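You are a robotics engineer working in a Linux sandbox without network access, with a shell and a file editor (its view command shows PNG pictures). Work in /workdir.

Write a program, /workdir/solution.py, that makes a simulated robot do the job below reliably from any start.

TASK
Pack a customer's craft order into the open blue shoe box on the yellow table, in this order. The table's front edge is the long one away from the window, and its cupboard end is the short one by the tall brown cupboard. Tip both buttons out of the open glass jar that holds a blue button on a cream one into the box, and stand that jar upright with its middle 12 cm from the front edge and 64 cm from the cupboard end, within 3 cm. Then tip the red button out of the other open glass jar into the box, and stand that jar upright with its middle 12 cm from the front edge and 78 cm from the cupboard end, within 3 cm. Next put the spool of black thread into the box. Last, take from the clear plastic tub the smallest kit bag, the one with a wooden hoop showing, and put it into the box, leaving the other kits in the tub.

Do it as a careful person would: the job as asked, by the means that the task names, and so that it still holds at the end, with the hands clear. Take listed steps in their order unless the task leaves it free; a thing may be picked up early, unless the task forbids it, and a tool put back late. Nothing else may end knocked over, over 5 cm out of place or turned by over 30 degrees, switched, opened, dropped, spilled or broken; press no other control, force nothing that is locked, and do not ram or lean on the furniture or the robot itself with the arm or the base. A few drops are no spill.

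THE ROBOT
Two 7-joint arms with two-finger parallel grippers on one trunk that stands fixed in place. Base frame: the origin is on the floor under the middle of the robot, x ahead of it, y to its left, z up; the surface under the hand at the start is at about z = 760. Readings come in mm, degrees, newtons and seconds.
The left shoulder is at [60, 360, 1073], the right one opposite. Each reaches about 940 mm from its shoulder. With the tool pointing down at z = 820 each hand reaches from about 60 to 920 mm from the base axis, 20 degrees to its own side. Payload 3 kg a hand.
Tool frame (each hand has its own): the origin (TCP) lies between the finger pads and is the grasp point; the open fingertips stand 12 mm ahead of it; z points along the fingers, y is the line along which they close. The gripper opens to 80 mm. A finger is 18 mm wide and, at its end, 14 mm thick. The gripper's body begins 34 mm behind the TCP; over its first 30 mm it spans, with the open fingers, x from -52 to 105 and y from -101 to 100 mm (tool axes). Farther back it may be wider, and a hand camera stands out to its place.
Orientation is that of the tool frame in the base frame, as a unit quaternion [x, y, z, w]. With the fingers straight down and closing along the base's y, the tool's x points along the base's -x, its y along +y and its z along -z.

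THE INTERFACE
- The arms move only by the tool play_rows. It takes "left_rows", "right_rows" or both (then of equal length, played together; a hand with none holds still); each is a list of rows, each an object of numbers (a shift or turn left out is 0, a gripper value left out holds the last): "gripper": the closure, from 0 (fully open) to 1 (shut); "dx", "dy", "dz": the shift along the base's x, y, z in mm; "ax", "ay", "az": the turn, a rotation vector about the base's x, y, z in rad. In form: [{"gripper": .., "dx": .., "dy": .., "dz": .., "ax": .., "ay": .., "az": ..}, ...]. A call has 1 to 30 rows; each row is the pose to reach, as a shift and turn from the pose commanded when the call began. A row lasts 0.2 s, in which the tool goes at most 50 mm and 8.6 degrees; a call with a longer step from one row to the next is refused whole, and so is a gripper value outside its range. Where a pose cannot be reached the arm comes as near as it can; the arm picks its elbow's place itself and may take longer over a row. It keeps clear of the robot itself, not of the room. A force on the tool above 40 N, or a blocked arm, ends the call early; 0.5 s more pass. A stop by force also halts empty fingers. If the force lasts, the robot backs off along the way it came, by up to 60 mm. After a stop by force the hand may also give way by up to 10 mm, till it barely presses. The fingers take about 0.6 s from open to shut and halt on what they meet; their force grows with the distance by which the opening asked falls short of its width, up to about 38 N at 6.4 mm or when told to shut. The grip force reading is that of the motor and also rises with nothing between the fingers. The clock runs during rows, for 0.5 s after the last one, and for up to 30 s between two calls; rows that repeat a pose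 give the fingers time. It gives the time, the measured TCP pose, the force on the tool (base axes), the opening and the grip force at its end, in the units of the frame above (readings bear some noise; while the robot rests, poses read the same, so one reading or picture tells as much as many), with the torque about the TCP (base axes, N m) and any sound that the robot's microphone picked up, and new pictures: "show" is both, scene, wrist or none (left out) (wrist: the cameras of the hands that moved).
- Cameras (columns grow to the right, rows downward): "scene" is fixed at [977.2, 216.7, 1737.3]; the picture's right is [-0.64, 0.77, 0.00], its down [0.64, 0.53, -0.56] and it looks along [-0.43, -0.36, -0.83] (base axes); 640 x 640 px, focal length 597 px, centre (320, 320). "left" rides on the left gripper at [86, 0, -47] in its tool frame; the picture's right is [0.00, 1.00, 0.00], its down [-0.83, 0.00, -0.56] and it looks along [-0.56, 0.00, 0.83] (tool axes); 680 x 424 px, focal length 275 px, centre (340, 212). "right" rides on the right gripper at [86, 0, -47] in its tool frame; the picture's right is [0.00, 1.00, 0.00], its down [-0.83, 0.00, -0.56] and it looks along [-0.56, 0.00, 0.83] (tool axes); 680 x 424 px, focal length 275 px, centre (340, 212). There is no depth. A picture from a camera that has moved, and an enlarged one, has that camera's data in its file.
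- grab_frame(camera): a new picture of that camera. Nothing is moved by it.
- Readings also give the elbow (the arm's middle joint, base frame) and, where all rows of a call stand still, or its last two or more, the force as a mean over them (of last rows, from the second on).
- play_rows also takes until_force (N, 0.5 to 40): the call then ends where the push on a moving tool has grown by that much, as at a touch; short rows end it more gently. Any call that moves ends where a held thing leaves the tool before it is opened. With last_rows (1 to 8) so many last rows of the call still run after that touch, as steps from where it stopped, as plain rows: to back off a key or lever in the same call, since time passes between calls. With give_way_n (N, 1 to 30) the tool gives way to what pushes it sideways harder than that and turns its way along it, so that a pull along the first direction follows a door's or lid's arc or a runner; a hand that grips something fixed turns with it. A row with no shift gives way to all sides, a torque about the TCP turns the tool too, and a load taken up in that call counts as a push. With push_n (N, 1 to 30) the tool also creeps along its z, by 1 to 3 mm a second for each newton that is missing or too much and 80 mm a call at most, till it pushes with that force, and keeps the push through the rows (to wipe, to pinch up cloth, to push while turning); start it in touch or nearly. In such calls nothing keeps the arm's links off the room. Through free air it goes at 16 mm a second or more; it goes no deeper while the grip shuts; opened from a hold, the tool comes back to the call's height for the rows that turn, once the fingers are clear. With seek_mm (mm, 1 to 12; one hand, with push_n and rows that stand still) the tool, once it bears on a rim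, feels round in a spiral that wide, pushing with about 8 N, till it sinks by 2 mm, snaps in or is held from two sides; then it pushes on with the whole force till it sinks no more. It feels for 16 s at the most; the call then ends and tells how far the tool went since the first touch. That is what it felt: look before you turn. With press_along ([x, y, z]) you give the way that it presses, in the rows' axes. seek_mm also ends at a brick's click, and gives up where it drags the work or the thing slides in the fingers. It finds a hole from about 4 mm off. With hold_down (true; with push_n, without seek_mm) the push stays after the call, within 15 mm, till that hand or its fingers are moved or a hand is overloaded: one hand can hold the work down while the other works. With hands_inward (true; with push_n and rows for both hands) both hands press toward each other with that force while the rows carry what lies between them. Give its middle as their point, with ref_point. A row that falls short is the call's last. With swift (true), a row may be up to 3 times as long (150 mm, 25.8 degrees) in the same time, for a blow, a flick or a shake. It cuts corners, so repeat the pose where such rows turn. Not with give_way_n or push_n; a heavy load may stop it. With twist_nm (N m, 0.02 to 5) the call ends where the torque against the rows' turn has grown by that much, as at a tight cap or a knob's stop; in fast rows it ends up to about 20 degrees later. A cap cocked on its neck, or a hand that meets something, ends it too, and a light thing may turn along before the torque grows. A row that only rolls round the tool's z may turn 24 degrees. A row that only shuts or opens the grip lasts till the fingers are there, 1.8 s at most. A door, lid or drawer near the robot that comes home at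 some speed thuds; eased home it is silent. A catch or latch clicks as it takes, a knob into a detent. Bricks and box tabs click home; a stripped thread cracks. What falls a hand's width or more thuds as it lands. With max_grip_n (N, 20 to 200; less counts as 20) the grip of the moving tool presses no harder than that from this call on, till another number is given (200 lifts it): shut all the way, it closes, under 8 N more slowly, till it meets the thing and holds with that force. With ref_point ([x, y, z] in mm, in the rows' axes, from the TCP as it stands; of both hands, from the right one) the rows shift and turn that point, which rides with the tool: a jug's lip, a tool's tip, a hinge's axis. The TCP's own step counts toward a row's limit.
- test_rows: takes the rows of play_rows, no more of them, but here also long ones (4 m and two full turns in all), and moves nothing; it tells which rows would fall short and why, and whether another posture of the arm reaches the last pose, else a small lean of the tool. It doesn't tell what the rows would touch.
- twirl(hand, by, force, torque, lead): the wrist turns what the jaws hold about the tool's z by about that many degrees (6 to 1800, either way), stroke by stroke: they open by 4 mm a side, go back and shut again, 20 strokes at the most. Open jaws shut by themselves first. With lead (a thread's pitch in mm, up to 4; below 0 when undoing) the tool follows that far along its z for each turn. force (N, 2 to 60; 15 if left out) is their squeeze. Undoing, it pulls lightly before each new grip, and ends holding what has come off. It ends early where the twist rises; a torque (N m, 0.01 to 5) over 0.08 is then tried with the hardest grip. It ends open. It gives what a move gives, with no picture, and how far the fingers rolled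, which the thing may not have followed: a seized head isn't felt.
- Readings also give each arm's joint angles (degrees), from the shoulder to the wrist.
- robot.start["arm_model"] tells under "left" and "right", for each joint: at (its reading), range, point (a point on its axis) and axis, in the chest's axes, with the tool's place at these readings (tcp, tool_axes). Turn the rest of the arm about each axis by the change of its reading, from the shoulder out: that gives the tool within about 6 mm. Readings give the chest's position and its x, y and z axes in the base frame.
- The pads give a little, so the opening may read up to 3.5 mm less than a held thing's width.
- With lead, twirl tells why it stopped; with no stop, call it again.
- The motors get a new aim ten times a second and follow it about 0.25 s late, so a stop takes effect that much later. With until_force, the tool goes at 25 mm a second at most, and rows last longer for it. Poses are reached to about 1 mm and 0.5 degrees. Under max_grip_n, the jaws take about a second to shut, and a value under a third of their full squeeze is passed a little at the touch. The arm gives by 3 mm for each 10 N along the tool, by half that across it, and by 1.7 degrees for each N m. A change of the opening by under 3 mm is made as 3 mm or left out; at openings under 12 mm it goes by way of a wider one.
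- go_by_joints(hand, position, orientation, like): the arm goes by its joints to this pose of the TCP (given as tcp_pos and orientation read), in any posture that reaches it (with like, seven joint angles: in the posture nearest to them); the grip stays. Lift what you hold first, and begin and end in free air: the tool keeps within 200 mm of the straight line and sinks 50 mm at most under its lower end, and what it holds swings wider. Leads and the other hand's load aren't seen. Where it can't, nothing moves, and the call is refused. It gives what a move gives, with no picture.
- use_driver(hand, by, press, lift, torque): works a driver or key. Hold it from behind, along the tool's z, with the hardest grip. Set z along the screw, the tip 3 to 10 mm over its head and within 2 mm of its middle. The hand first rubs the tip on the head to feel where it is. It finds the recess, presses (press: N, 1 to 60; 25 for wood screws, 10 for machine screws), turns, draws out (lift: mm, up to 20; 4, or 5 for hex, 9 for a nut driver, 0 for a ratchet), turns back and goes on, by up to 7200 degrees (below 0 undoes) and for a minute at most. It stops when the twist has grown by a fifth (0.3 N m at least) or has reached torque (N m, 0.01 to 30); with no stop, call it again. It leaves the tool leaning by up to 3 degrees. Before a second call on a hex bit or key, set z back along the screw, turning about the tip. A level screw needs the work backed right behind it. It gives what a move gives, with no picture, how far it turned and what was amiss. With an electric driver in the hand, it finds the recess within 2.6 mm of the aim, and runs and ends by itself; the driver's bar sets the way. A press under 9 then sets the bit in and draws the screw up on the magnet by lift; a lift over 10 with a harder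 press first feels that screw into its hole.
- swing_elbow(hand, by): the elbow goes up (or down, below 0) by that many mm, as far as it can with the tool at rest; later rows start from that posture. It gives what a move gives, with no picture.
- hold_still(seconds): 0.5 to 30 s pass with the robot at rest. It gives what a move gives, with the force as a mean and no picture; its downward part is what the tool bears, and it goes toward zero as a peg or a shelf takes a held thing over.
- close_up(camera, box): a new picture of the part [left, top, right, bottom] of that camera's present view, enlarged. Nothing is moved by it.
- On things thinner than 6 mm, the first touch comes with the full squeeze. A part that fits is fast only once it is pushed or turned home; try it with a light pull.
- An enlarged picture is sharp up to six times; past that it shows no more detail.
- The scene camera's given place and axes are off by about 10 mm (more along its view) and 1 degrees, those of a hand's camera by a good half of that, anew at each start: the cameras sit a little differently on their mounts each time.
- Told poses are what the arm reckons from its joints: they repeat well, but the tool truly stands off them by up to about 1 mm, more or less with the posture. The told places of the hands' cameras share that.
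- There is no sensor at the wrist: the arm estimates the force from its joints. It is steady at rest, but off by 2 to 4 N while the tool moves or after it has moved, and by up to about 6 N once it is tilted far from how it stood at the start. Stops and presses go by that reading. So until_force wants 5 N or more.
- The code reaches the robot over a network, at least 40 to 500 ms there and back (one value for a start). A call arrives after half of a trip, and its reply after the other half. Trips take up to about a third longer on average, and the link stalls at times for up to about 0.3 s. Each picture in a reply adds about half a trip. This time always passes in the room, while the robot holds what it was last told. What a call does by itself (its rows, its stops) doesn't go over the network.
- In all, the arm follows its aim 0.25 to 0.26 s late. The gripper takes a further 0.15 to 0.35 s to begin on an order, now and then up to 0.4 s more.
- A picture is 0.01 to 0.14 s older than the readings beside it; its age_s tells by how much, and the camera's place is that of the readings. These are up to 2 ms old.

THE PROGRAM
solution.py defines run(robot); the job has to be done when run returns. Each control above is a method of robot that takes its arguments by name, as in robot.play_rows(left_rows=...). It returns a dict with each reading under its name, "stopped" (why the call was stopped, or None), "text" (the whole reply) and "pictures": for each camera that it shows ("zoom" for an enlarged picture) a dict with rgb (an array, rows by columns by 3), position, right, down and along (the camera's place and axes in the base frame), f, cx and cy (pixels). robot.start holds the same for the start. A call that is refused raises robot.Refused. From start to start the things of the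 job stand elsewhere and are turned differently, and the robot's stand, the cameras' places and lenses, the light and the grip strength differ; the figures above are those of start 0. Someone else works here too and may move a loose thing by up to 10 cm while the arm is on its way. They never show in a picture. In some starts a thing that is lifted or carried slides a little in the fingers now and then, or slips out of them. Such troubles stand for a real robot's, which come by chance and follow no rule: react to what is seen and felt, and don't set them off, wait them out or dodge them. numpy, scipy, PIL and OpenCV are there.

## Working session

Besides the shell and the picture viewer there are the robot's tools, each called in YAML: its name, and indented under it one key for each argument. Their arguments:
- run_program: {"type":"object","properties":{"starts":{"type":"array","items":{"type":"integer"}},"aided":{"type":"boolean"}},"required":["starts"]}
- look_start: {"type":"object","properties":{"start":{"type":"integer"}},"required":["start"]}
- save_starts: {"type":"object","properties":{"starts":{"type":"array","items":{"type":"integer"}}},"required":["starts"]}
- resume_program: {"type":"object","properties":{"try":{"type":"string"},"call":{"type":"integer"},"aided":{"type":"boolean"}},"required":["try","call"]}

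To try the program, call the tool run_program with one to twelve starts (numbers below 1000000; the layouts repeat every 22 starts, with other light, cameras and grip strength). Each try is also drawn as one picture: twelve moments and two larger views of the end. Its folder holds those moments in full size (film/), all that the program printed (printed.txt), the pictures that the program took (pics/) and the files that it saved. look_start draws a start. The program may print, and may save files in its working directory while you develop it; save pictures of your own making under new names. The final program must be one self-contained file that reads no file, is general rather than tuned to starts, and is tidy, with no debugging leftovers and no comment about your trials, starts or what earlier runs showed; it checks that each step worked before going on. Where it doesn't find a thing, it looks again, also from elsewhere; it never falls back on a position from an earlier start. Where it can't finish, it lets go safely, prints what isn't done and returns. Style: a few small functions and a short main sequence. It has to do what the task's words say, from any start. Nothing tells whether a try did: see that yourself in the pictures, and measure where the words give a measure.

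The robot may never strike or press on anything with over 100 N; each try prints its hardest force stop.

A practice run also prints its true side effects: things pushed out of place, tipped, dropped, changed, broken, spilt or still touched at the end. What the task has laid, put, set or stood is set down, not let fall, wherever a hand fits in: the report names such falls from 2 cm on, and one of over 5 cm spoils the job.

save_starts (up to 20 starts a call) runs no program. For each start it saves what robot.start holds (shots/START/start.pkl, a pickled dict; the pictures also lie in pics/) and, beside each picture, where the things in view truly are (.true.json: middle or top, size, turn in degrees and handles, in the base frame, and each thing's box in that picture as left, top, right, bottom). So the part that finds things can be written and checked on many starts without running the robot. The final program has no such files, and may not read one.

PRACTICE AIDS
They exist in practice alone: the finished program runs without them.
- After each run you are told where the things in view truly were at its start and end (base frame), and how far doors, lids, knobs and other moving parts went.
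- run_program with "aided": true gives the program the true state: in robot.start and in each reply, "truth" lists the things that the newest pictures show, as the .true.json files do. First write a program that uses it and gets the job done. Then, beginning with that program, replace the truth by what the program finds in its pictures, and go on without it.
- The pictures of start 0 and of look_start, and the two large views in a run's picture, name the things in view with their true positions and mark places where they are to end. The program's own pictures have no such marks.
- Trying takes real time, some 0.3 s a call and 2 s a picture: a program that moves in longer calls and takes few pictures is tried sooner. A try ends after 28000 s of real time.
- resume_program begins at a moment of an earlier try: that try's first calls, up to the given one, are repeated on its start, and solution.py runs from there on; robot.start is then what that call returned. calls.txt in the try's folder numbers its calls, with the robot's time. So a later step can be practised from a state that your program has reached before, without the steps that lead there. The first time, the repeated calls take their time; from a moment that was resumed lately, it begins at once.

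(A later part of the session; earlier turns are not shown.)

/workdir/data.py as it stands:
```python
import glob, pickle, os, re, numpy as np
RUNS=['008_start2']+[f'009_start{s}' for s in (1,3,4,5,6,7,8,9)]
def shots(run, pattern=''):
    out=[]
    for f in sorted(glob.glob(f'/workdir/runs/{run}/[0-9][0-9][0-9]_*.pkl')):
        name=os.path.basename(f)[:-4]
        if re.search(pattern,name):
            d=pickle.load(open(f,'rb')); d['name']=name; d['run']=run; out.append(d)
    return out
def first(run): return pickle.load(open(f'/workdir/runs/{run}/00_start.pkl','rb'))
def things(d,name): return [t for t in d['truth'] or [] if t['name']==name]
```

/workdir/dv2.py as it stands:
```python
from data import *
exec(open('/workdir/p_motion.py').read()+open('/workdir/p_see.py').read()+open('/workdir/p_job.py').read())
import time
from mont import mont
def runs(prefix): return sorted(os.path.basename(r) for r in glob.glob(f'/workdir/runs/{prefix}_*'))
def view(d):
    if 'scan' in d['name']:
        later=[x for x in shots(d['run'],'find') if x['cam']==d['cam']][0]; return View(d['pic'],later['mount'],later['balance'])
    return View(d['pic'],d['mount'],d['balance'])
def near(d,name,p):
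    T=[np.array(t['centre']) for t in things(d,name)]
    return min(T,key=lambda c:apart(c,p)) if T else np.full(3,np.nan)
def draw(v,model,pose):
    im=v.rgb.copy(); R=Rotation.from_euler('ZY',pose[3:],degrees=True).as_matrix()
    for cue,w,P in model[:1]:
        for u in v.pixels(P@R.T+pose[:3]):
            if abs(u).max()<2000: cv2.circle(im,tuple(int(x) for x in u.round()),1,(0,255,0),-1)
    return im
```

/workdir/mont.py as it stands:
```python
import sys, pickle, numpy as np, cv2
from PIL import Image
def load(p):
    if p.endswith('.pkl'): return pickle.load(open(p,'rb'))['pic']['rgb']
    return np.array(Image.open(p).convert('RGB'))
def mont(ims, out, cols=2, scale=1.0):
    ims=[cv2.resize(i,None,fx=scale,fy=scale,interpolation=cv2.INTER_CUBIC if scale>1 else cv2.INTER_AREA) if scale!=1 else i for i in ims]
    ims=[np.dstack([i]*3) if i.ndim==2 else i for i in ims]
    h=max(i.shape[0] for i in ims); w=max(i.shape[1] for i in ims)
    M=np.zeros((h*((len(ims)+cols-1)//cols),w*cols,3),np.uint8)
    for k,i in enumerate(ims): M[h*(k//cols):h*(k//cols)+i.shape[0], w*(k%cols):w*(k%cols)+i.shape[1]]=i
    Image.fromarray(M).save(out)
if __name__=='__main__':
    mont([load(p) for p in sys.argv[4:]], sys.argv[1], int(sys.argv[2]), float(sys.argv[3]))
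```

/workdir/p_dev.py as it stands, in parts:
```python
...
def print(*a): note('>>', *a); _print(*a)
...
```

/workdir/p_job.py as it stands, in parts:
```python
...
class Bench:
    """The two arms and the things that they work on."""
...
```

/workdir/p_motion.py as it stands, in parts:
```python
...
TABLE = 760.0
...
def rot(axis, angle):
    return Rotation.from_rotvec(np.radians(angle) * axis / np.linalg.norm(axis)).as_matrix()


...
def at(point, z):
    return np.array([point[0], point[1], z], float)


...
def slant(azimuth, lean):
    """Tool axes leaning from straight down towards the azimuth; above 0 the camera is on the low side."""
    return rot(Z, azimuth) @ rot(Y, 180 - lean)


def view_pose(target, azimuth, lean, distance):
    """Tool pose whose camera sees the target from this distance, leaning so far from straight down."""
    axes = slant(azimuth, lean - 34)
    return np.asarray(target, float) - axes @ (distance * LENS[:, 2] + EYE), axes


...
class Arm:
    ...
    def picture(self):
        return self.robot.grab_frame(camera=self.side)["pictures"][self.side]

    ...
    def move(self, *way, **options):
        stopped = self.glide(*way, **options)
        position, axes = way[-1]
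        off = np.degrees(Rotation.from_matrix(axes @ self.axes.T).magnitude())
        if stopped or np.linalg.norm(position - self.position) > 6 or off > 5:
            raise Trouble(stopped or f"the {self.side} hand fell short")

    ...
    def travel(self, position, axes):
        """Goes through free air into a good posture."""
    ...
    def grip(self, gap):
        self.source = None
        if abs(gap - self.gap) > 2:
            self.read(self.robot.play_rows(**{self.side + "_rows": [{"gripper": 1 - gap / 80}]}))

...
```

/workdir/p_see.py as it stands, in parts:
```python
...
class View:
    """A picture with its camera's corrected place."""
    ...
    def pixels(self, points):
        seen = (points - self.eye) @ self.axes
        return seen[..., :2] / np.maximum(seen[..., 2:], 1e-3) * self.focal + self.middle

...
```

run_program:
  starts: [2,3,4,6,7,8,9,11]
  aided: true

```text
start 2: the program ran to its end; ended at 230 s after 114 calls; force stops 0; side effects: none; picture: runs/015_start2/film.png
truly, at the start (base frame, mm): tall jam jar middle [700.0, 170.0, 804.0], turned -90.0 degrees; shoe box middle [591.0, -74.0, 818.0], turned 86.0 degrees; coat button middle [700.0, 170.0, 771.0], turned -90.0 degrees; yellow table top [600.0, 370.0, 760.0], turned -90.0 degrees; tall jam jar middle [740.0, 300.0, 804.0], turned -90.0 degrees; coat button middle [740.0, 300.0, 766.0], turned -90.0 degrees; thread spool middle [797.0, 128.0, 781.0], turned -27.0 degrees; stock shoe box top [591.0, -74.0, 764.0], turned 86.0 degrees; dream catcher kit middle [809.0, -364.0, 860.0], turned -90.0 degrees
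truly, at the end (base frame, mm): tall jam jar middle [554.0, 149.0, 804.0], turned -90.0 degrees; shoe box middle [591.0, -74.0, 818.0], turned 86.0 degrees; coat button middle [681.0, -48.0, 778.0], turned -105.0 degrees; coat button middle [611.0, -106.0, 766.0], turned -160.0 degrees; yellow table top [600.0, 370.0, 760.0], turned -90.0 degrees; tall jam jar middle [555.0, 290.0, 804.0], turned -90.0 degrees; coat button middle [663.0, -137.0, 766.0], turned 81.0 degrees; thread spool middle [626.0, -16.0, 785.0], turned -15.0 degrees; stock shoe box top [591.0, -74.0, 764.0], turned 86.0 degrees; dream catcher kit middle [596.0, -107.0, 784.0]
truly, parts that move: button tin lid turns from 0 (shut) to 110 (open) degrees: -0 at the start, -0 to -0 on the way, -0 at the end
Done: finding the things
Done: emptying and standing the first jar
Done: emptying and standing the second jar
Done: packing the spool
Done: packing the kit

start 3: the program ran to its end; ended at 224 s after 116 calls; force stops 0; side effects: kit scratch art was pushed out of place; picture: runs/015_start3/film.png
truly, at the start (base frame, mm): tall jam jar middle [650.0, 120.0, 804.0], turned -90.0 degrees; shoe box middle [548.0, -211.0, 818.0], turned 90.0 degrees; coat button middle [650.0, 120.0, 771.0], turned -90.0 degrees; yellow table top [550.0, 320.0, 760.0], turned -90.0 degrees; tall jam jar middle [690.0, 250.0, 804.0], turned -90.0 degrees; coat button middle [690.0, 250.0, 766.0], turned -90.0 degrees; thread spool middle [712.0, 50.0, 781.0], turned 129.0 degrees; stock shoe box top [548.0, -211.0, 764.0], turned 90.0 degrees; dream catcher kit middle [759.0, -414.0, 860.0], turned -90.0 degrees
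truly, at the end (base frame, mm): tall jam jar middle [505.0, 97.0, 804.0], turned -90.0 degrees; shoe box middle [548.0, -211.0, 818.0], turned 90.0 degrees; coat button middle [584.0, -236.0, 766.0], turned -12.0 degrees; coat button middle [531.0, -261.0, 766.0], turned -123.0 degrees; yellow table top [550.0, 320.0, 760.0], turned -90.0 degrees; tall jam jar middle [507.0, 232.0, 804.0], turned -90.0 degrees; coat button middle [614.0, -219.0, 766.0], turned 111.0 degrees; thread spool middle [575.0, -153.0, 785.0], turned 126.0 degrees; stock shoe box top [548.0, -211.0, 764.0], turned 90.0 degrees; dream catcher kit middle [552.0, -246.0, 777.0]; scratch art kit middle [730.0, -415.0, 860.0]; colouring kit middle [814.0, -384.0, 889.0], turned -92.0 degrees
truly, parts that move: kitchen scale tare button slides from 0 (shut) to 2 (open) mm: -0 at the start, -0 to -0 on the way, -0 at the end
Done: finding the things
Done: emptying and standing the first jar
Done: emptying and standing the second jar
Done: packing the spool
Done: packing the kit

start 4: the program ran to its end; ended at 226 s after 127 calls; force stops 0; side effects: none; picture: runs/015_start4/film.png
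truly, at the start (base frame, mm): tall jam jar middle [650.0, 220.0, 804.0], turned -90.0 degrees; shoe box middle [525.0, -42.0, 818.0], turned 92.0 degrees; coat button middle [650.0, 220.0, 771.0], turned -90.0 degrees; yellow table top [550.0, 420.0, 760.0], turned -90.0 degrees; tall jam jar middle [690.0, 350.0, 804.0], turned -90.0 degrees; coat button middle [690.0, 350.0, 766.0], turned -90.0 degrees; thread spool middle [696.0, 72.0, 781.0], turned -128.0 degrees; stock shoe box top [525.0, -42.0, 764.0], turned 92.0 degrees; dream catcher kit middle [759.0, -314.0, 860.0], turned -90.0 degrees
truly, at the end (base frame, mm): tall jam jar middle [506.0, 197.0, 804.0], turned -90.0 degrees; shoe box middle [525.0, -42.0, 818.0], turned 92.0 degrees; coat button middle [554.0, 16.0, 778.0], turned -46.0 degrees; coat button middle [568.0, -87.0, 766.0], turned -86.0 degrees; yellow table top [550.0, 420.0, 760.0], turned -90.0 degrees; tall jam jar middle [507.0, 334.0, 804.0], turned -90.0 degrees; coat button middle [480.0, -62.0, 766.0], turned -51.0 degrees; thread spool middle [695.0, 74.0, 781.0], turned -133.0 degrees; stock shoe box top [525.0, -42.0, 764.0], turned 92.0 degrees; dream catcher kit middle [759.0, -314.0, 860.0], turned -90.0 degrees; scratch art kit middle [784.0, -318.0, 867.0], turned -91.0 degrees; colouring kit middle [813.0, -284.0, 891.0], turned -91.0 degrees
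truly, parts that move: left stock cupboard door turns from 0 (shut) to 92 (open) degrees: 0 at the start, 0 to 0 on the way, 0 at the end; kitchen scale tare button slides from 0 (shut) to 2 (open) mm: -0 at the start, -0 to -0 on the way, -0 at the end
Done: finding the things
Done: emptying and standing the first jar
Done: emptying and standing the second jar
Mishap: the left hand fell short
Mishap: the left hand fell short
Mishap: the left hand fell short
Mishap: the left hand fell short
Mishap: the left hand fell short
Not done: packing the spool; packing the kit

start 6: the program ran to its end; ended at 218 s after 114 calls; force stops 0; side effects: none; picture: runs/015_start6/film.png
truly, at the start (base frame, mm): tall jam jar middle [650.0, 120.0, 804.0], turned -90.0 degrees; shoe box middle [513.0, -143.0, 818.0], turned 69.0 degrees; coat button middle [650.0, 120.0, 771.0], turned -90.0 degrees; yellow table top [550.0, 320.0, 760.0], turned -90.0 degrees; tall jam jar middle [690.0, 250.0, 804.0], turned -90.0 degrees; coat button middle [690.0, 250.0, 766.0], turned -90.0 degrees; thread spool middle [754.0, 86.0, 781.0], turned -135.0 degrees; stock shoe box top [513.0, -143.0, 764.0], turned 69.0 degrees; dream catcher kit middle [759.0, -414.0, 860.0], turned -90.0 degrees; colouring kit middle [813.0, -384.0, 891.0], turned -91.0 degrees
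truly, at the end (base frame, mm): tall jam jar middle [503.0, 98.0, 804.0], turned -85.0 degrees; shoe box middle [513.0, -143.0, 818.0], turned 69.0 degrees; coat button middle [583.0, -127.0, 766.0], turned -20.0 degrees; coat button middle [573.0, -200.0, 766.0], turned -43.0 degrees; yellow table top [550.0, 320.0, 760.0], turned -90.0 degrees; tall jam jar middle [505.0, 237.0, 804.0], turned -90.0 degrees; coat button middle [592.0, -149.0, 769.0], turned -60.0 degrees; thread spool middle [566.0, -89.0, 785.0], turned -135.0 degrees; stock shoe box top [513.0, -143.0, 764.0], turned 69.0 degrees; dream catcher kit middle [503.0, -174.0, 776.0]; colouring kit middle [815.0, -384.0, 889.0], turned -92.0 degrees; scratch art kit middle [787.0, -417.0, 866.0]
truly, parts that move: button tin lid turns from 0 (shut) to 110 (open) degrees: -0 at the start, -0 to -0 on the way, -0 at the end
Done: finding the things
Done: emptying and standing the first jar
Done: emptying and standing the second jar
Done: packing the spool
Done: packing the kit

start 7: the program ran to its end; ended at 247 s after 130 calls; force stops 0; side effects: dream catcher kit was let fall 3 cm into its place; picture: runs/015_start7/film.png
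truly, at the start (base frame, mm): tall jam jar middle [600.0, 220.0, 804.0], turned -90.0 degrees; shoe box middle [490.0, -38.0, 818.0], turned 92.0 degrees; coat button middle [600.0, 220.0, 771.0], turned -90.0 degrees; yellow table top [500.0, 420.0, 760.0], turned -90.0 degrees; tall jam jar middle [640.0, 350.0, 804.0], turned -90.0 degrees; coat button middle [640.0, 350.0, 766.0], turned -90.0 degrees; thread spool middle [687.0, 171.0, 781.0], turned 102.0 degrees; stock shoe box top [490.0, -38.0, 764.0], turned 92.0 degrees; dream catcher kit middle [709.0, -314.0, 860.0], turned -90.0 degrees
truly, at the end (base frame, mm): tall jam jar middle [455.0, 197.0, 804.0], turned -90.0 degrees; shoe box middle [490.0, -38.0, 818.0], turned 92.0 degrees; coat button middle [533.0, -32.0, 766.0], turned -72.0 degrees; coat button middle [570.0, -70.0, 766.0], turned 48.0 degrees; tall jam jar middle [456.0, 338.0, 804.0], turned -90.0 degrees; coat button middle [566.0, 16.0, 766.0], turned 4.0 degrees; thread spool middle [517.0, 30.0, 785.0], turned 119.0 degrees; stock shoe box top [490.0, -38.0, 764.0], turned 92.0 degrees; dream catcher kit middle [489.0, 21.0, 810.0]; scratch art kit middle [736.0, -317.0, 866.0]; colouring kit middle [765.0, -284.0, 889.0], turned -92.0 degrees; lolly stick kit middle [780.0, -320.0, 871.0], turned -90.0 degrees
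truly, parts that move: left stock cupboard door turns from 0 (shut) to 92 (open) degrees: 0 at the start, 0 to 0 on the way, 0 at the end; button tin lid turns from 0 (shut) to 110 (open) degrees: -0 at the start, -0 to -0 on the way, -0 at the end
Done: finding the things
Mishap: stopped in row 4 (left hand): the held thing left the tool; the commanded pose is now the measured one
Done: emptying and standing the first jar
Done: emptying and standing the second jar
Done: packing the spool
Done: packing the kit

start 8: the program ran to its end; ended at 263 s after 114 calls; force stops 0; side effects: none; picture: runs/015_start8/film.png
truly, at the start (base frame, mm): tall jam jar middle [650.0, 170.0, 804.0], turned -90.0 degrees; shoe box middle [530.0, -130.0, 818.0], turned -90.0 degrees; coat button middle [650.0, 170.0, 771.0], turned -90.0 degrees; yellow table top [550.0, 370.0, 760.0], turned -90.0 degrees; tall jam jar middle [690.0, 300.0, 804.0], turned -90.0 degrees; coat button middle [690.0, 300.0, 766.0], turned -90.0 degrees; thread spool middle [730.0, 149.0, 781.0], turned -137.0 degrees; stock shoe box top [530.0, -130.0, 764.0], turned -90.0 degrees; dream catcher kit middle [759.0, -364.0, 860.0], turned -90.0 degrees
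truly, at the end (base frame, mm): tall jam jar middle [505.0, 150.0, 804.0], turned -90.0 degrees; shoe box middle [530.0, -130.0, 818.0], turned -90.0 degrees; coat button middle [555.0, -117.0, 766.0], turned -8.0 degrees; coat button middle [569.0, -178.0, 766.0], turned 0.0 degrees; yellow table top [550.0, 370.0, 760.0], turned -90.0 degrees; tall jam jar middle [504.0, 290.0, 804.0], turned -90.0 degrees; coat button middle [546.0, -90.0, 766.0], turned 58.0 degrees; thread spool middle [561.0, -52.0, 785.0], turned -118.0 degrees; stock shoe box top [530.0, -130.0, 764.0], turned -90.0 degrees; dream catcher kit middle [526.0, -156.0, 775.0]; scratch art kit middle [786.0, -367.0, 866.0]; colouring kit middle [815.0, -334.0, 890.0], turned -91.0 degrees
truly, parts that move: button tin lid turns from 0 (shut) to 110 (open) degrees: -0 at the start, -0 to -0 on the way, -0 at the end
Done: finding the things
Done: emptying and standing the first jar
Done: emptying and standing the second jar
Done: packing the spool
Done: packing the kit

start 9: the program ran to its end; ended at 239 s after 114 calls; force stops 0; side effects: none; picture: runs/015_start9/film.png
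truly, at the start (base frame, mm): tall jam jar middle [700.0, 220.0, 804.0], turned -90.0 degrees; shoe box middle [581.0, -54.0, 818.0], turned 89.0 degrees; coat button middle [700.0, 220.0, 771.0], turned -90.0 degrees; yellow table top [600.0, 420.0, 760.0], turned -90.0 degrees; tall jam jar middle [740.0, 350.0, 804.0], turned -90.0 degrees; coat button middle [740.0, 350.0, 766.0], turned -90.0 degrees; thread spool middle [802.0, 193.0, 781.0], turned -12.0 degrees; stock shoe box top [581.0, -54.0, 764.0], turned 89.0 degrees; dream catcher kit middle [809.0, -314.0, 860.0], turned -90.0 degrees
truly, at the end (base frame, mm): tall jam jar middle [552.0, 200.0, 804.0], turned -90.0 degrees; shoe box middle [581.0, -54.0, 818.0], turned 89.0 degrees; coat button middle [637.0, 23.0, 766.0], turned 46.0 degrees; coat button middle [578.0, -100.0, 766.0], turned 53.0 degrees; yellow table top [600.0, 420.0, 760.0], turned -90.0 degrees; tall jam jar middle [553.0, 341.0, 804.0], turned -91.0 degrees; coat button middle [616.0, -106.0, 766.0], turned -37.0 degrees; thread spool middle [615.0, 10.0, 788.0], turned -9.0 degrees; stock shoe box top [581.0, -54.0, 764.0], turned 89.0 degrees; dream catcher kit middle [576.0, -80.0, 784.0]
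truly, parts that move: button tin lid turns from 0 (shut) to 110 (open) degrees: -0 at the start, -0 to -0 on the way, -0 at the end
Done: finding the things
Done: emptying and standing the first jar
Done: emptying and standing the second jar
Done: packing the spool
Done: packing the kit

start 11: the program ran to its end; ended at 235 s after 114 calls; force stops 0; side effects: dream catcher kit was let fall 4 cm into its place; picture: runs/015_start11/film.png
truly, at the start (base frame, mm): tall jam jar middle [650.0, 220.0, 804.0], turned -90.0 degrees; shoe box middle [510.0, -88.0, 818.0], turned -113.0 degrees; coat button middle [650.0, 220.0, 771.0], turned -90.0 degrees; yellow table top [550.0, 420.0, 760.0], turned -90.0 degrees; tall jam jar middle [690.0, 350.0, 804.0], turned -90.0 degrees; coat button middle [690.0, 350.0, 766.0], turned -90.0 degrees; thread spool middle [758.0, 154.0, 781.0], turned -95.0 degrees; stock shoe box top [510.0, -88.0, 764.0], turned -113.0 degrees; dream catcher kit middle [759.0, -314.0, 860.0], turned -90.0 degrees
truly, at the end (base frame, mm): tall jam jar middle [506.0, 200.0, 804.0], turned -90.0 degrees; shoe box middle [510.0, -88.0, 818.0], turned -113.0 degrees; coat button middle [591.0, -96.0, 766.0], turned 158.0 degrees; coat button middle [556.0, -96.0, 766.0], turned 60.0 degrees; yellow table top [550.0, 420.0, 760.0], turned -90.0 degrees; tall jam jar middle [507.0, 340.0, 804.0], turned -90.0 degrees; coat button middle [571.0, -26.0, 766.0], turned 10.0 degrees; thread spool middle [554.0, -50.0, 785.0], turned -120.0 degrees; stock shoe box top [510.0, -88.0, 764.0], turned -113.0 degrees; dream catcher kit middle [531.0, -28.0, 800.0]; scratch art kit middle [785.0, -316.0, 866.0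]; colouring kit middle [814.0, -283.0, 890.0], turned -91.0 degrees
truly, parts that move: left stock cupboard door turns from 0 (shut) to 92 (open) degrees: 0 at the start, 0 to 0 on the way, 0 at the end; kitchen scale tare button slides from 0 (shut) to 2 (open) mm: -0 at the start, -0 to -0 on the way, -0 at the end; button tin lid turns from 0 (shut) to 110 (open) degrees: -0 at the start, -0 to -0 on the way, -0 at the end
Done: finding the things
Done: emptying and standing the first jar
Done: emptying and standing the second jar
Done: packing the spool
Done: packing the kit
```

```bash
cd /workdir && for s in 3 7 11; do echo $s; grep -E -A0 "kit|hoop" runs/015_start$s/log.txt | cut -c1-170 | tail -26; done; grep -A40 "pack_spool" runs/015_start4/log.txt | cut -c1-170 | head -40
```

```text
3
#95 pack_kit-find go_b r t=183.0 p=[647,-326,982] Fz=-0.6 gap=80.1/0.0 q=[20,7,-15,128,-23,30,59] 
#96 pack_kit-find look right
#97 pack_kit-find go_b r t=186.5 p=[631,-447,981] Fz=0.4 gap=80.1/0.1 q=[6,5,-16,131,25,26,-50] 
#98 pack_kit-find look right
    SPOT the kit's hoop [754,-400,837,0,94] s=0.66 err=[-5,14]
    SPOT the kit's hoop [774,-407,816,65,24] s=0.27 err=[15,7]
#99 pack_kit-take_kit play r t=188.4 p=[631,-447,982] Fz=0.4 gap=49.9/0.1 q=[6,5,-16,131,25,26,-50] 
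#100 pack_kit-take_kit go_b r t=192.3 p=[712,-407,1062] Fz=-0.6 gap=49.9/0.0 q=[10,9,-15,115,7,33,80] 
#101 pack_kit-take_kit play r t=193.3 p=[732,-406,986] Fz=-0.1 gap=49.9/0.1 q=[9,18,-13,114,12,25,77] 
#102 pack_kit-take_kit play r t=197.5 p=[730,-407,907] Fz=2.2 gap=50.2/0.6 q=[6,26,-9,116,17,16,72] 
#103 take_kit-seize play r t=198.9 p=[730,-407,905] Fz=1.1 gap=1.5/31.2 q=[6,26,-9,115,17,16,72] 
#104 pack_kit-take_kit play r t=201.3 p=[730,-407,1065] Fz=-2.0 gap=1.5/30.7 q=[9,23,-16,88,6,69,81] 
#105 pack_kit-lay_kit play r t=204.3 p=[549,-282,1065] Fz=-1.4 gap=1.3/31.5 q=[15,-8,-6,129,-1,58,10] 
#106 lay_kit-confirm look left kit[553,-285,1016]
--
#107 pack_kit-lay_kit play r t=209.9 p=[556,-215,805] Fz=1.1 gap=1.5/30.7 q=[17,27,-2,122,7,44,10] 
#108 pack_kit-lay_kit play r t=211.5 p=[556,-214,805] Fz=-0.1 gap=53.9/0.0 q=[17,26,-2,123,7,43,10] 
#109 pack_kit-lay_kit play r t=212.9 p=[557,-197,860] Fz=-2.2 gap=53.9/0.0 q=[18,20,-1,122,6,50,12] 
--
#111 pack_kit-find go_b r t=216.6 p=[517,-260,1075] Fz=-1.2 gap=53.9/0.1 q=[14,-3,-5,120,8,80,25] 
#112 pack_kit-find look right button[584,-236,766] button[531,-261,766]t180 button[614,-219,766] spool[575,-153,785] kit[552,-246,777]
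#113 pack_kit-find go_b r t=219.2 p=[517,-283,1074] Fz=-1.2 gap=53.9/0.2 q=[15,-3,-4,119,-3,82,-8] 
#114 pack_kit-find look right
    SPOT the kit's hoop [589,-222,841,10,84] s=0.20 err=[37,24]
    SPOT the kit's hoop [542,-269,783,66,-7] s=0.57 err=[-11,16]
>> Done: packing the kit
7
#109 pack_kit-find go_b r t=204.9 p=[596,-225,982] Fz=-0.3 gap=80.1/0.1 q=[19,3,-2,132,-29,34,74] 
#110 pack_kit-find look right
#111 pack_kit-find go_b r t=208.6 p=[580,-346,982] Fz=-1.0 gap=80.1/0.1 q=[12,-3,-10,144,17,20,-33] 
#112 pack_kit-find look right
    SPOT the kit's hoop [703,-301,837,-1,95] s=0.74 err=[-6,13]
    SPOT the kit's hoop [727,-307,813,71,21] s=0.30 err=[18,7]
#113 pack_kit-take_kit play r t=210.8 p=[580,-347,982] Fz=-1.1 gap=49.9/0.1 q=[12,-3,-10,144,17,20,-33] 
#114 pack_kit-take_kit go_b r t=214.7 p=[661,-306,1061] Fz=-1.2 gap=49.9/0.1 q=[70,3,-65,125,0,31,96] 
#115 pack_kit-take_kit play r t=215.8 p=[681,-307,986] Fz=0.4 gap=49.9/0.0 q=[58,18,-53,124,27,23,77] 
#116 pack_kit-take_kit play r t=220.0 p=[680,-306,906] Fz=-0.4 gap=49.9/0.0 q=[47,26,-39,124,39,16,69] 
#117 take_kit-seize play r t=221.5 p=[680,-306,906] Fz=-0.4 gap=1.8/24.2 q=[47,26,-39,124,39,16,69] 
#118 pack_kit-take_kit play r t=224.0 p=[679,-306,1065] Fz=-2.0 gap=1.8/24.3 q=[53,20,-54,102,18,66,84] 
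#119 pack_kit-lay_kit play r t=227.1 p=[492,-110,1065] Fz=-0.2 gap=1.8/24.0 q=[74,-10,-42,128,-8,59,35] 
#120 lay_kit-confirm look left kit[495,-117,1010]
--
#121 pack_kit-lay_kit play r t=232.9 p=[500,-44,805] Fz=0.4 gap=2.2/24.0 q=[64,33,-30,117,32,49,10] 
#122 pack_kit-lay_kit play r t=234.4 p=[500,-44,805] Fz=1.0 gap=53.5/0.0 q=[63,33,-30,117,32,49,9] 
#123 pack_kit-lay_kit play r t=235.9 p=[499,-25,860] Fz=-0.1 gap=53.5/0.1 q=[66,28,-32,116,28,54,15] 
--
#125 pack_kit-find go_b r t=239.2 p=[461,-90,1075] Fz=0.2 gap=53.5/0.0 q=[58,-4,-29,121,12,75,45] 
#126 pack_kit-find look right button[533,-32,766] button[570,-70,766] spool[516,29,786]t4 kit[495,23,816]
#127 pack_kit-find go_b r t=241.2 p=[462,-113,1074] Fz=-0.9 gap=53.5/0.0 q=[58,-2,-27,117,2,82,10] 
#128 pack_kit-find look right spool[516,29,786]t2 kit[495,23,817]
    SPOT the kit's hoop [486,4,833,20,112] s=0.24 err=[-9,-19]
    SPOT the kit's hoop [488,9,803,21,-6] s=0.48 err=[-7,-14]
>> Done: packing the kit
11
#93 pack_kit-find go_b r t=191.4 p=[645,-224,984] Fz=1.6 gap=79.9/0.1 q=[21,9,-6,123,-26,35,70] 
#94 pack_kit-find look right
#95 pack_kit-find go_b r t=195.4 p=[628,-346,984] Fz=1.7 gap=79.9/0.1 q=[2,3,0,134,17,22,-33] 
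#96 pack_kit-find look right
    SPOT the kit's hoop [752,-300,837,-1,94] s=0.72 err=[-7,14]
    SPOT the kit's hoop [776,-308,801,34,23] s=0.29 err=[17,6]
#97 pack_kit-take_kit play r t=198.1 p=[628,-346,984] Fz=1.6 gap=50.0/0.1 q=[2,3,0,134,17,22,-33] 
#98 pack_kit-take_kit go_b r t=201.9 p=[711,-305,1061] Fz=1.5 gap=50.0/0.1 q=[48,13,-45,115,11,34,88] 
#99 pack_kit-take_kit play r t=203.2 p=[730,-306,986] Fz=1.3 gap=50.0/0.0 q=[43,23,-39,114,24,27,80] 
#100 pack_kit-take_kit play r t=207.5 p=[728,-306,906] Fz=4.6 gap=50.0/0.8 q=[36,30,-30,114,32,18,73] 
#101 take_kit-seize play r t=209.1 p=[728,-305,906] Fz=0.0 gap=1.9/22.0 q=[36,30,-30,115,33,18,73] 
#102 pack_kit-take_kit play r t=211.6 p=[728,-305,1065] Fz=-0.6 gap=1.9/21.7 q=[36,26,-39,88,17,70,85] 
#103 pack_kit-lay_kit play r t=214.4 p=[481,-152,1065] Fz=1.8 gap=1.9/22.5 q=[58,-15,-30,133,-8,59,56] 
#104 lay_kit-confirm look left kit[481,-158,1019]
--
#105 pack_kit-lay_kit play r t=220.5 p=[515,-94,805] Fz=0.4 gap=1.9/22.6 q=[51,28,-22,123,32,42,26] 
#106 pack_kit-lay_kit play r t=222.0 p=[515,-94,805] Fz=-0.1 gap=54.4/0.0 q=[50,28,-22,123,32,43,26] 
#107 pack_kit-lay_kit play r t=223.6 p=[523,-77,860] Fz=0.5 gap=54.4/0.1 q=[52,23,-24,121,27,49,32] 
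--
#109 pack_kit-find go_b r t=227.0 p=[454,-132,1075] Fz=0.7 gap=54.4/0.1 q=[52,-9,-26,126,9,75,43] 
#110 pack_kit-find look right button[571,-26,766]t180 spool[554,-50,785] kit[531,-28,800]
#111 pack_kit-find go_b r t=229.2 p=[454,-155,1075] Fz=0.8 gap=54.4/0.0 q=[53,-7,-26,122,0,82,8] 
#112 pack_kit-find look right
    SPOT the kit's hoop [457,-70,838,6,109] s=0.22 err=[-74,-42]
    SPOT the kit's hoop [516,-44,805,140,25] s=0.57 err=[-15,-16]
>> Done: packing the kit
#71 pack_spool-take_spool play l t=140.4 p=[638,139,980] Fz=1.2 gap=64.0/0.0 q=[6,17,15,110,-4,51,-25] 
#72 pack_spool-take_spool go_b l t=143.8 p=[696,74,985] Fz=0.3 gap=64.0/0.2 q=[10,32,17,87,-10,62,-129] 
#73 pack_spool-take_spool play l t=145.7 p=[696,74,831] Fz=1.5 gap=64.0/0.1 q=[12,44,13,91,-13,46,-127] 
#74 take_spool-confirm look left
    SPOT the spool [699,74,781,0,0] s=1.18 err=[3,2]
#75 pack_spool-take_spool play l t=147.3 p=[696,74,786] Fz=3.7 gap=64.0/0.1 q=[13,49,13,89,-14,43,-127] 
#76 take_spool-seize play l t=148.8 p=[696,74,786] Fz=3.8 gap=16.1/35.1 q=[13,49,13,89,-14,43,-127] 
#77 pack_spool-take_spool play l t=150.8 p=[696,75,984] Fz=-0.4 gap=16.1/34.9 q=[10,32,17,87,-10,62,-128] 
#78 pack_spool-find go_b l t=154.6 p=[420,48,1160] Fz=0.4 gap=16.0/34.8 q=[19,-16,19,122,5,73,-4] 
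#79 pack_spool-find look left spool[419,49,1151]
    SPOT the box [524,-45,876,91,0] s=0.75 err=[-1,-3] dyaw=-0.7
#80 pack_spool go_b l t=157.2 p=[550,5,985] Fz=0.5 gap=16.0/35.4 q=[22,20,18,103,-18,67,50] 
#81 pack_spool play l t=158.4 p=[551,6,920] Fz=0.9 gap=16.0/34.9 q=[22,25,17,105,-20,60,52] 
#82 pack_spool-confirm look right spool[550,8,912]t14
    SPOT the box [525,-43,876,92,0] s=0.77 err=[0,-1] dyaw=-0.4
#83 pack_spool-set_down play l t=160.3 p=[552,2,819] Fz=17.4 gap=16.0/35.2 q=[25,36,14,105,-25,50,56] 
>> Mishap: the left hand fell short
#84 rise play l t=162.3 p=[550,6,977] Fz=0.6 gap=16.0/34.9 q=[23,21,17,103,-18,66,49] 
#85 stand_by-find go_b r t=163.2 p=[390,-416,1292] Fz=-0.5 gap=80.0/0.0 q=[-1,-39,-10,123,7,93,-79] 
#86 stand_by-find look right button[552,14,778]t90 spool[549,8,968]t14
    SPOT the box [524,-42,876,91,0] s=0.83 err=[-1,0] dyaw=-0.7
#87 pack_spool-find go_b l t=165.7 p=[420,49,1160] Fz=-0.6 gap=16.0/34.9 q=[20,-16,18,122,5,73,-4] 
#88 pack_spool-find look left spool[419,50,1152]
    SPOT the box [524,-45,876,92,0] s=0.76 err=[-1,-3] dyaw=-0.4
#89 pack_spool go_b l t=168.3 p=[551,5,985] Fz=0.5 gap=16.0/34.6 q=[24,20,15,103,-17,67,49] 
#90 pack_spool play l t=169.5 p=[550,6,920] Fz=1.7 gap=16.0/35.0 q=[25,25,14,106,-19,60,52] 
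#91 pack_spool-confirm look right spool[549,8,913]t14
    SPOT the box [525,-43,876,91,0] s=0.78 err=[0,-1] dyaw=-0.8
#92 pack_spool-set_down play l t=171.4 p=[552,2,819] Fz=19.5 gap=16.0/34.7 q=[27,35,11,105,-23,49,56] 
>> Mishap: the left hand fell short
#93 rise play l t=173.5 p=[550,6,976] Fz=0.1 gap=16.0/35.0 q=[25,21,14,103,-16,66,49] 
#94 stand_by-find go_b r t=174.3 p=[389,-416,1292] Fz=-0.5 gap=80.0/0.0 q=[-1,-39,-10,123,7,93,-79] 
#95 stand_by-find look right button[556,10,778]t90
    SPOT the box [524,-42,876,91,0] s=0.84 err=[-1,0] dyaw=-0.7
#96 pack_spool-find go_b l t=176.8 p=[419,48,1160] Fz=0.8 gap=16.0/35.4 q=[23,-15,15,122,4,73,-3] 
#97 pack_spool-find look left spool[418,49,1152]
    SPOT the box [525,-41,876,92,0] s=0.75 err=[0,1] dyaw=-0.2
#98 pack_spool go_b l t=179.4 p=[551,10,984] Fz=2.8 gap=16.0/35.1 q=[26,20,13,103,-16,67,48] 
#99 pack_spool play l t=180.6 p=[550,9,922] Fz=0.9 gap=16.0/34.4 q=[26,24,12,106,-18,59,51] 
#100 pack_spool-confirm look right spool[549,11,914]t14
```

View /workdir/runs/015_start7/film.png

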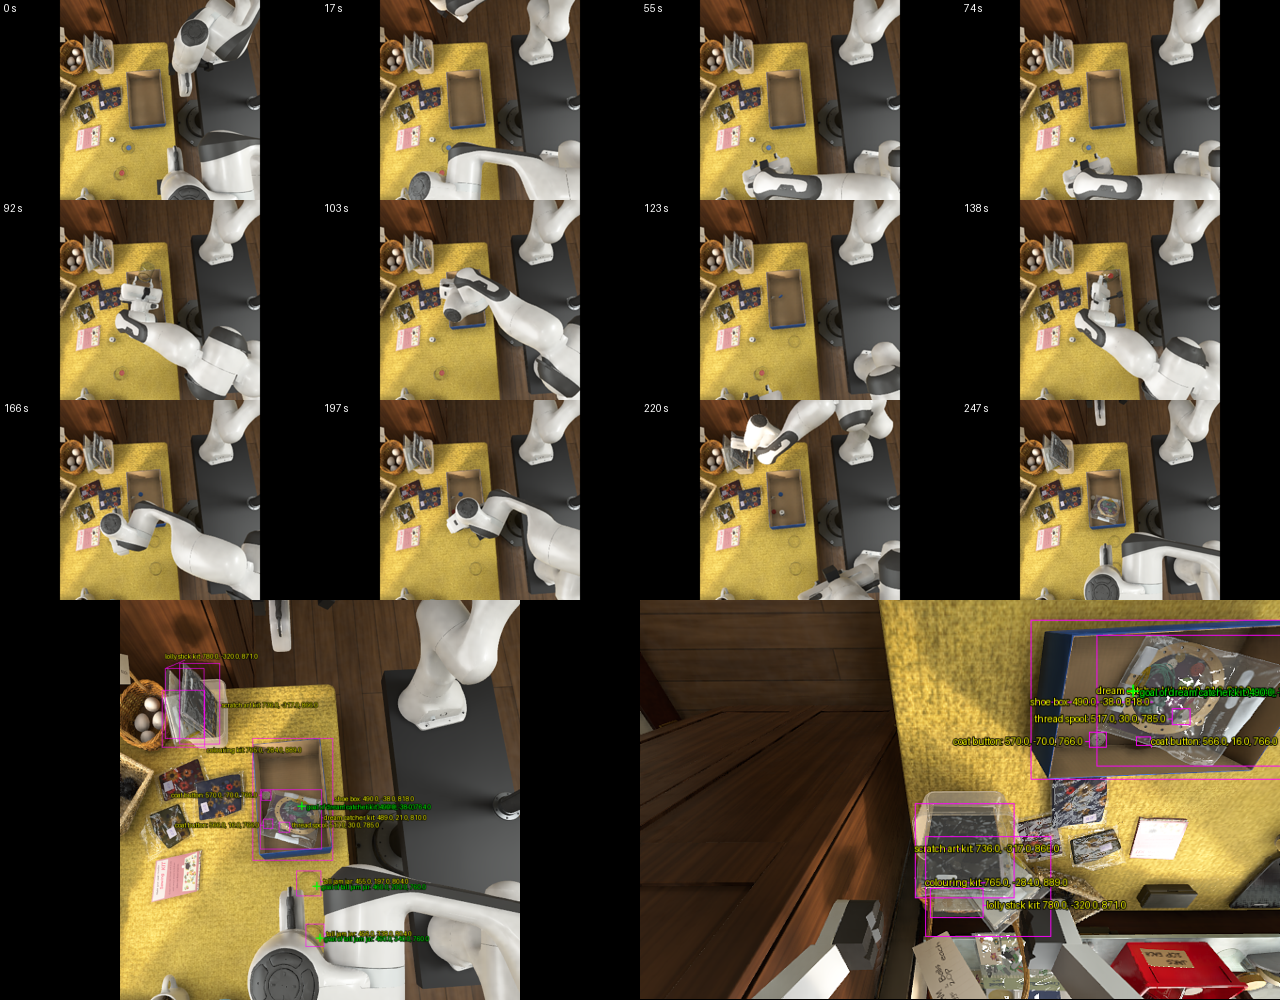

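```bash
cd /workdir && ls runs/015_start7/film runs/015_start3/film; python3 - <<'EOF'
from dv2 import *
ims=[]
for r in runs('015'):
    for d in shots(r,'lay_kit-confirm'):
        v=view(d); t=things(d,'dream catcher kit')[0]; u=v.pixels(np.array(t['centre'])).round().astype(int)
        ims.append(cv2.copyMakeBorder(v.rgb,100,100,100,100,cv2.BORDER_CONSTANT)[u[1]+10:u[1]+190,u[0]+10:u[0]+190]); print(r)
mont(ims,'v/a.png',4,1.8)
EOF
```

```text
runs/015_start3/film:
00_0s.png
01_11s.png
02_57s.png
03_69s.png
04_81s.png
05_101s.png
06_115s.png
07_139s.png
08_157s.png
09_175s.png
10_210s.png
11_224s.png

runs/015_start7/film:
00_0s.png
01_17s.png
02_55s.png
03_74s.png
04_92s.png
05_103s.png
06_123s.png
07_138s.png
08_166s.png
09_197s.png
10_220s.png
11_247s.png
015_start11
015_start2
015_start3
015_start6
015_start7
015_start8
015_start9
```

View /workdir/v/a.png

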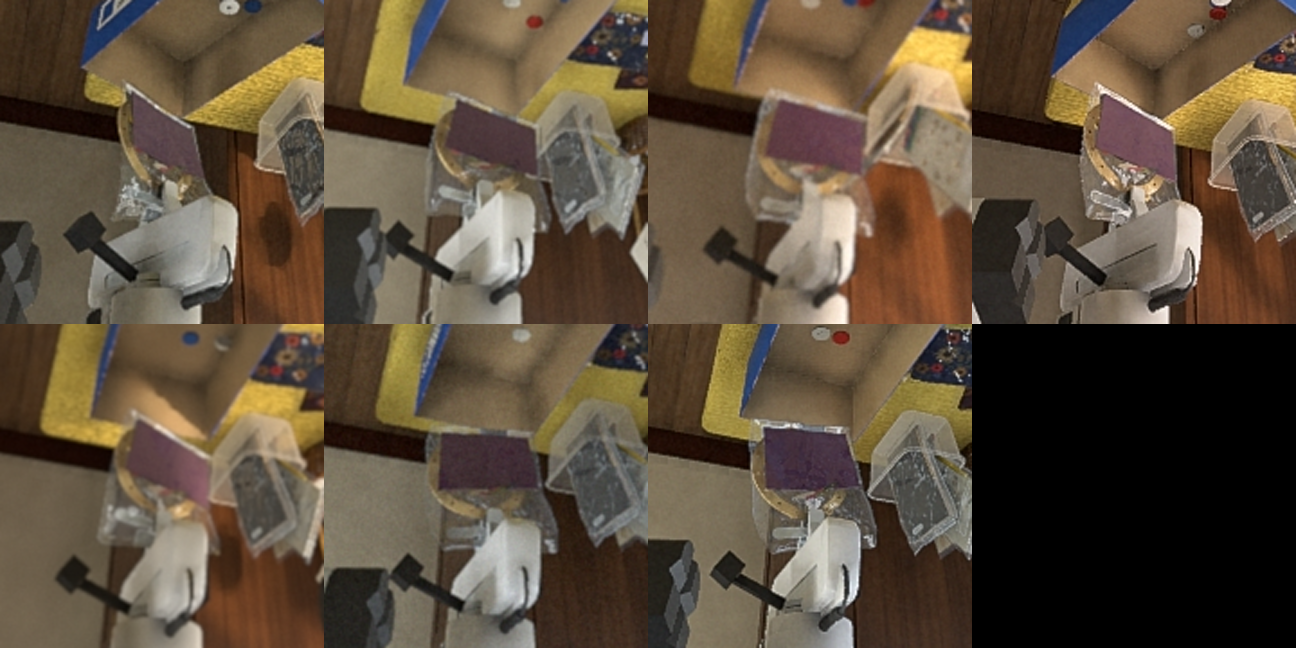

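```bash
cd /workdir && sed -n '114,125p' runs/015_start7/calls.txt | cut -c1-200; grep SPOT.*box runs/015_start7/log.txt | tail -1;  grep SPOT.*box runs/015_start11/log.txt | tail -1; cat e5.py; cat > e7.py <<'EOF'
def run(robot):
    bench = Bench(robot); arm, L, box = bench.right, bench.left, bench.box
    t = [t for t in robot.grab_frame(camera='left')['truth'] if t['name'] == 'shoe box'][0]
    box.pose = np.array([*t['centre'][:2], 876, t['yaw'] % 180, 0.])
    def pose(along, height, lean=0.0):
        turn = box.pose[3]
        return at(box.pose, TABLE + height) + rot(Z, turn) @ [along, 0.6 * lean, 0], slant(turn - 90, lean)
    def shot():
        c = View(L.picture()).pixels(arm.position - 25 * Z)
        robot.close_up(camera='left', box=[int(c[0] - 70), int(c[1] - 60), int(c[0] + 70), int(c[1] + 60)]); arm.picture()
    arc = [pose(135 * (np.sin(angle) - 1), 15 + 135 * np.cos(angle), -10.4 * angle) for angle in np.linspace(0.2, 1.35, 7)]
    arm.move(pose(-70, 305), pose(-80, 230), pose(-135, 175), pose(-135, 152), *arc, step=25)
    L.travel(*view_pose(at(box.pose, 800), box.pose[3] - 180, 35, 380))
    shot()
    arm.grip(54); shot()
    arm.move(pose(15, 100, -14), step=15); shot()
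    arm.move(pose(15, 140, -14), step=15); shot()
    arm.move(pose(15, 200, -14), step=15); shot()
EOF
cat p_motion.py p_see.py p_job.py e7.py p_dev.py > solution.py
```

```text
114 214.7 s go_by_joints
115 215.8 s play_rows
116 220.0 s play_rows
117 221.5 s play_rows
118 224.0 s play_rows
119 227.1 s play_rows
120 227.2 s grab_frame
121 232.9 s play_rows
122 234.4 s play_rows
123 235.9 s play_rows
124 237.8 s play_rows
125 239.2 s go_by_joints
    SPOT the box [492,-41,876,91,0] s=0.72 err=[2,-3] dyaw=-1.1
    SPOT the box [509,-88,876,67,0] s=0.84 err=[-1,0] dyaw=-0.2
def run(robot):
    L, R = Arm(robot, 'left'), Arm(robot, 'right')
    robot.grab_frame(camera='right')
    robot.close_up(camera='right', box=[220, 260, 460, 424])
    p = R.position
    L.travel(*view_pose(p, -90, 88, 300))
    robot.close_up(camera='left', box=[290, 172, 390, 252])
    R.move((p, slant(90, 0)))
    robot.close_up(camera='left', box=[290, 172, 390, 252])
    R.grip(80)
    robot.close_up(camera='left', box=[290, 172, 390, 252])
```

resume_program:
  try: "015_start7"
  call: 120
  aided: true

```text
start 7: the program ran to its end; ended at 246 s after 22 calls; force stops 0; side effects: none; picture: runs/016_start7/film.png
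truly, at the start (base frame, mm): tall jam jar middle [600.0, 220.0, 804.0], turned -90.0 degrees; shoe box middle [490.0, -38.0, 818.0], turned 92.0 degrees; coat button middle [600.0, 220.0, 771.0], turned -90.0 degrees; yellow table top [500.0, 420.0, 760.0], turned -90.0 degrees; tall jam jar middle [640.0, 350.0, 804.0], turned -90.0 degrees; coat button middle [640.0, 350.0, 766.0], turned -90.0 degrees; thread spool middle [687.0, 171.0, 781.0], turned 102.0 degrees; stock shoe box top [490.0, -38.0, 764.0], turned 92.0 degrees; dream catcher kit middle [709.0, -314.0, 860.0], turned -90.0 degrees
truly, at the end (base frame, mm): tall jam jar middle [455.0, 197.0, 804.0], turned -90.0 degrees; shoe box middle [490.0, -38.0, 818.0], turned 92.0 degrees; coat button middle [568.0, -64.0, 766.0], turned -1.0 degrees; yellow table top [500.0, 420.0, 760.0], turned -90.0 degrees; tall jam jar middle [456.0, 338.0, 804.0], turned -90.0 degrees; coat button middle [566.0, 16.0, 766.0], turned 4.0 degrees; thread spool middle [517.0, 30.0, 785.0], turned 119.0 degrees; stock shoe box top [490.0, -38.0, 764.0], turned 92.0 degrees; dream catcher kit middle [496.0, -71.0, 777.0]; navy fabric pack middle [713.0, -68.0, 773.0], turned -85.0 degrees; colouring kit middle [765.0, -284.0, 889.0], turned -92.0 degrees; scratch art kit middle [736.0, -317.0, 866.0]; red fabric pack middle [825.0, -135.0, 766.0], turned -72.0 degrees; clear plastic tub middle [733.0, -317.0, 809.0], turned -90.0 degrees; olive fabric pack middle [865.0, 16.0, 766.0], turned -68.0 degrees; lolly stick kit middle [780.0, -320.0, 871.0], turned -90.0 degrees
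truly, parts that move: left stock cupboard door turns from 0 (shut) to 92 (open) degrees: 0 at the start, 0 to 0 on the way, 0 at the end; button tin lid turns from 0 (shut) to 110 (open) degrees: -0 at the start, -0 to -0 on the way, -0 at the end
```

```bash
cd /workdir && cat runs/016_start7/log.txt | cut -c1-200; python3 - <<'EOF'
from dv2 import *
S=shots('016_start7')
Zs=[cv2.resize(d['pic']['rgb'],(420,360),interpolation=cv2.INTER_AREA) for d in S if d['pic']['rgb'].shape[:2]!=(424,680)]
R=[cv2.resize(d['pic']['rgb'][100:,150:530],(420,360)) for d in S if d['cam']=='right']
mont(Zs[:4]+R[:4],'v/a.png',4,0.85)
EOF
```

```text
#1 run-run look left jar[455,197,804] box[490,-38,818] button[522,-88,766] button[568,-68,778]t90 jar[456,338,804] button[566,16,766] spool[517,30,785] kit[495,-114,1010]
#2 run-run play r t=233.0 p=[499,-40,805] Fz=0.6 gap=1.8/24.3 q=[64,34,-30,117,32,50,9] 
#3 run-run go_b l t=235.2 p=[486,94,1065] Fz=1.0 gap=60.5/0.0 q=[10,-8,20,128,4,58,-59] 
#4 run-shot look left button[521,-88,766] kit[495,-81,789]
#5 run-shot look left button[567,-64,766] kit[494,-80,790]
#6 run-shot look right button[522,-87,766] kit[495,-80,790]
#7 run-run play r t=237.6 p=[498,-40,805] Fz=-0.2 gap=53.7/0.1 q=[64,34,-30,117,32,50,9] 
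#8 run-shot look left button[522,-85,766] button[568,-64,766] kit[496,-72,779]
#9 run-shot look left kit[496,-71,779]
#10 run-shot look right kit[496,-71,778]
#11 run-run play r t=240.7 p=[498,-23,859] Fz=-1.3 gap=53.7/0.0 q=[30,24,5,117,7,50,28] 
#12 run-shot look left kit[496,-71,777]
#13 run-shot look left
#14 run-shot look right
#15 run-run play r t=243.0 p=[498,-22,900] Fz=0.7 gap=53.7/0.1 q=[19,20,16,116,2,55,32] 
#16 run-shot look left
#17 run-shot look left
#18 run-shot look right
#19 run-run play r t=245.4 p=[498,-23,961] Fz=-1.6 gap=53.7/0.0 q=[19,15,17,114,3,62,32] 
#20 run-shot look left
#21 run-shot look left
#22 run-shot look right
```

View /workdir/v/a.png

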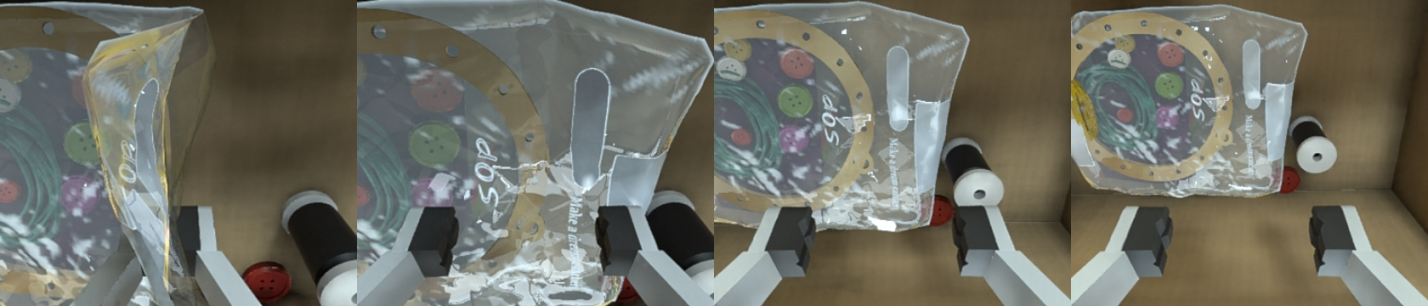

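```bash
cd /workdir && cat > e8.py <<'EOF'
def run(robot):
    bench = Bench(robot); arm, L, box = bench.right, bench.left, bench.box
    def shot():
        arm.picture(); robot.close_up(camera='right', box=[240, 230, 440, 424])
    shot()
    p, A = arm.position, arm.axes
    arm.move((p + [0, 19, 55], A), step=15); shot()
    arm.move((p + [0, 19, 100], A), step=15); shot()
    arm.grip(80); shot()
    arm.move((p + [0, 19, 140], A), step=15); shot()
EOF
cat p_motion.py p_see.py p_job.py e8.py p_dev.py > solution.py
```

```text
(no output)
```

resume_program:
  try: "015_start7"
  call: 122
  aided: true

```text
start 7: the program ran to its end; ended at 242 s after 14 calls; force stops 0; side effects: dream catcher kit was let fall 3 cm into its place; picture: runs/017_start7/film.png
truly, at the start (base frame, mm): tall jam jar middle [600.0, 220.0, 804.0], turned -90.0 degrees; shoe box middle [490.0, -38.0, 818.0], turned 92.0 degrees; coat button middle [600.0, 220.0, 771.0], turned -90.0 degrees; yellow table top [500.0, 420.0, 760.0], turned -90.0 degrees; tall jam jar middle [640.0, 350.0, 804.0], turned -90.0 degrees; coat button middle [640.0, 350.0, 766.0], turned -90.0 degrees; thread spool middle [687.0, 171.0, 781.0], turned 102.0 degrees; stock shoe box top [490.0, -38.0, 764.0], turned 92.0 degrees; dream catcher kit middle [709.0, -314.0, 860.0], turned -90.0 degrees
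truly, at the end (base frame, mm): tall jam jar middle [455.0, 197.0, 804.0], turned -90.0 degrees; shoe box middle [490.0, -38.0, 818.0], turned 92.0 degrees; coat button middle [525.0, -63.0, 766.0], turned -99.0 degrees; coat button middle [570.0, -69.0, 766.0], turned 36.0 degrees; yellow table top [500.0, 420.0, 760.0], turned -90.0 degrees; tall jam jar middle [456.0, 338.0, 804.0], turned -90.0 degrees; coat button middle [566.0, 16.0, 766.0], turned 4.0 degrees; thread spool middle [517.0, 30.0, 785.0], turned 119.0 degrees; stock shoe box top [490.0, -38.0, 764.0], turned 92.0 degrees; dream catcher kit middle [490.0, 6.0, 803.0]; navy fabric pack middle [713.0, -68.0, 773.0], turned -85.0 degrees; yarn scrap middle [775.0, 47.0, 761.0], turned -90.0 degrees; colouring kit middle [765.0, -284.0, 889.0], turned -92.0 degrees; red fabric pack middle [825.0, -135.0, 766.0], turned -72.0 degrees; scratch art kit middle [736.0, -317.0, 866.0]; clear plastic tub middle [733.0, -317.0, 809.0], turned -90.0 degrees
```

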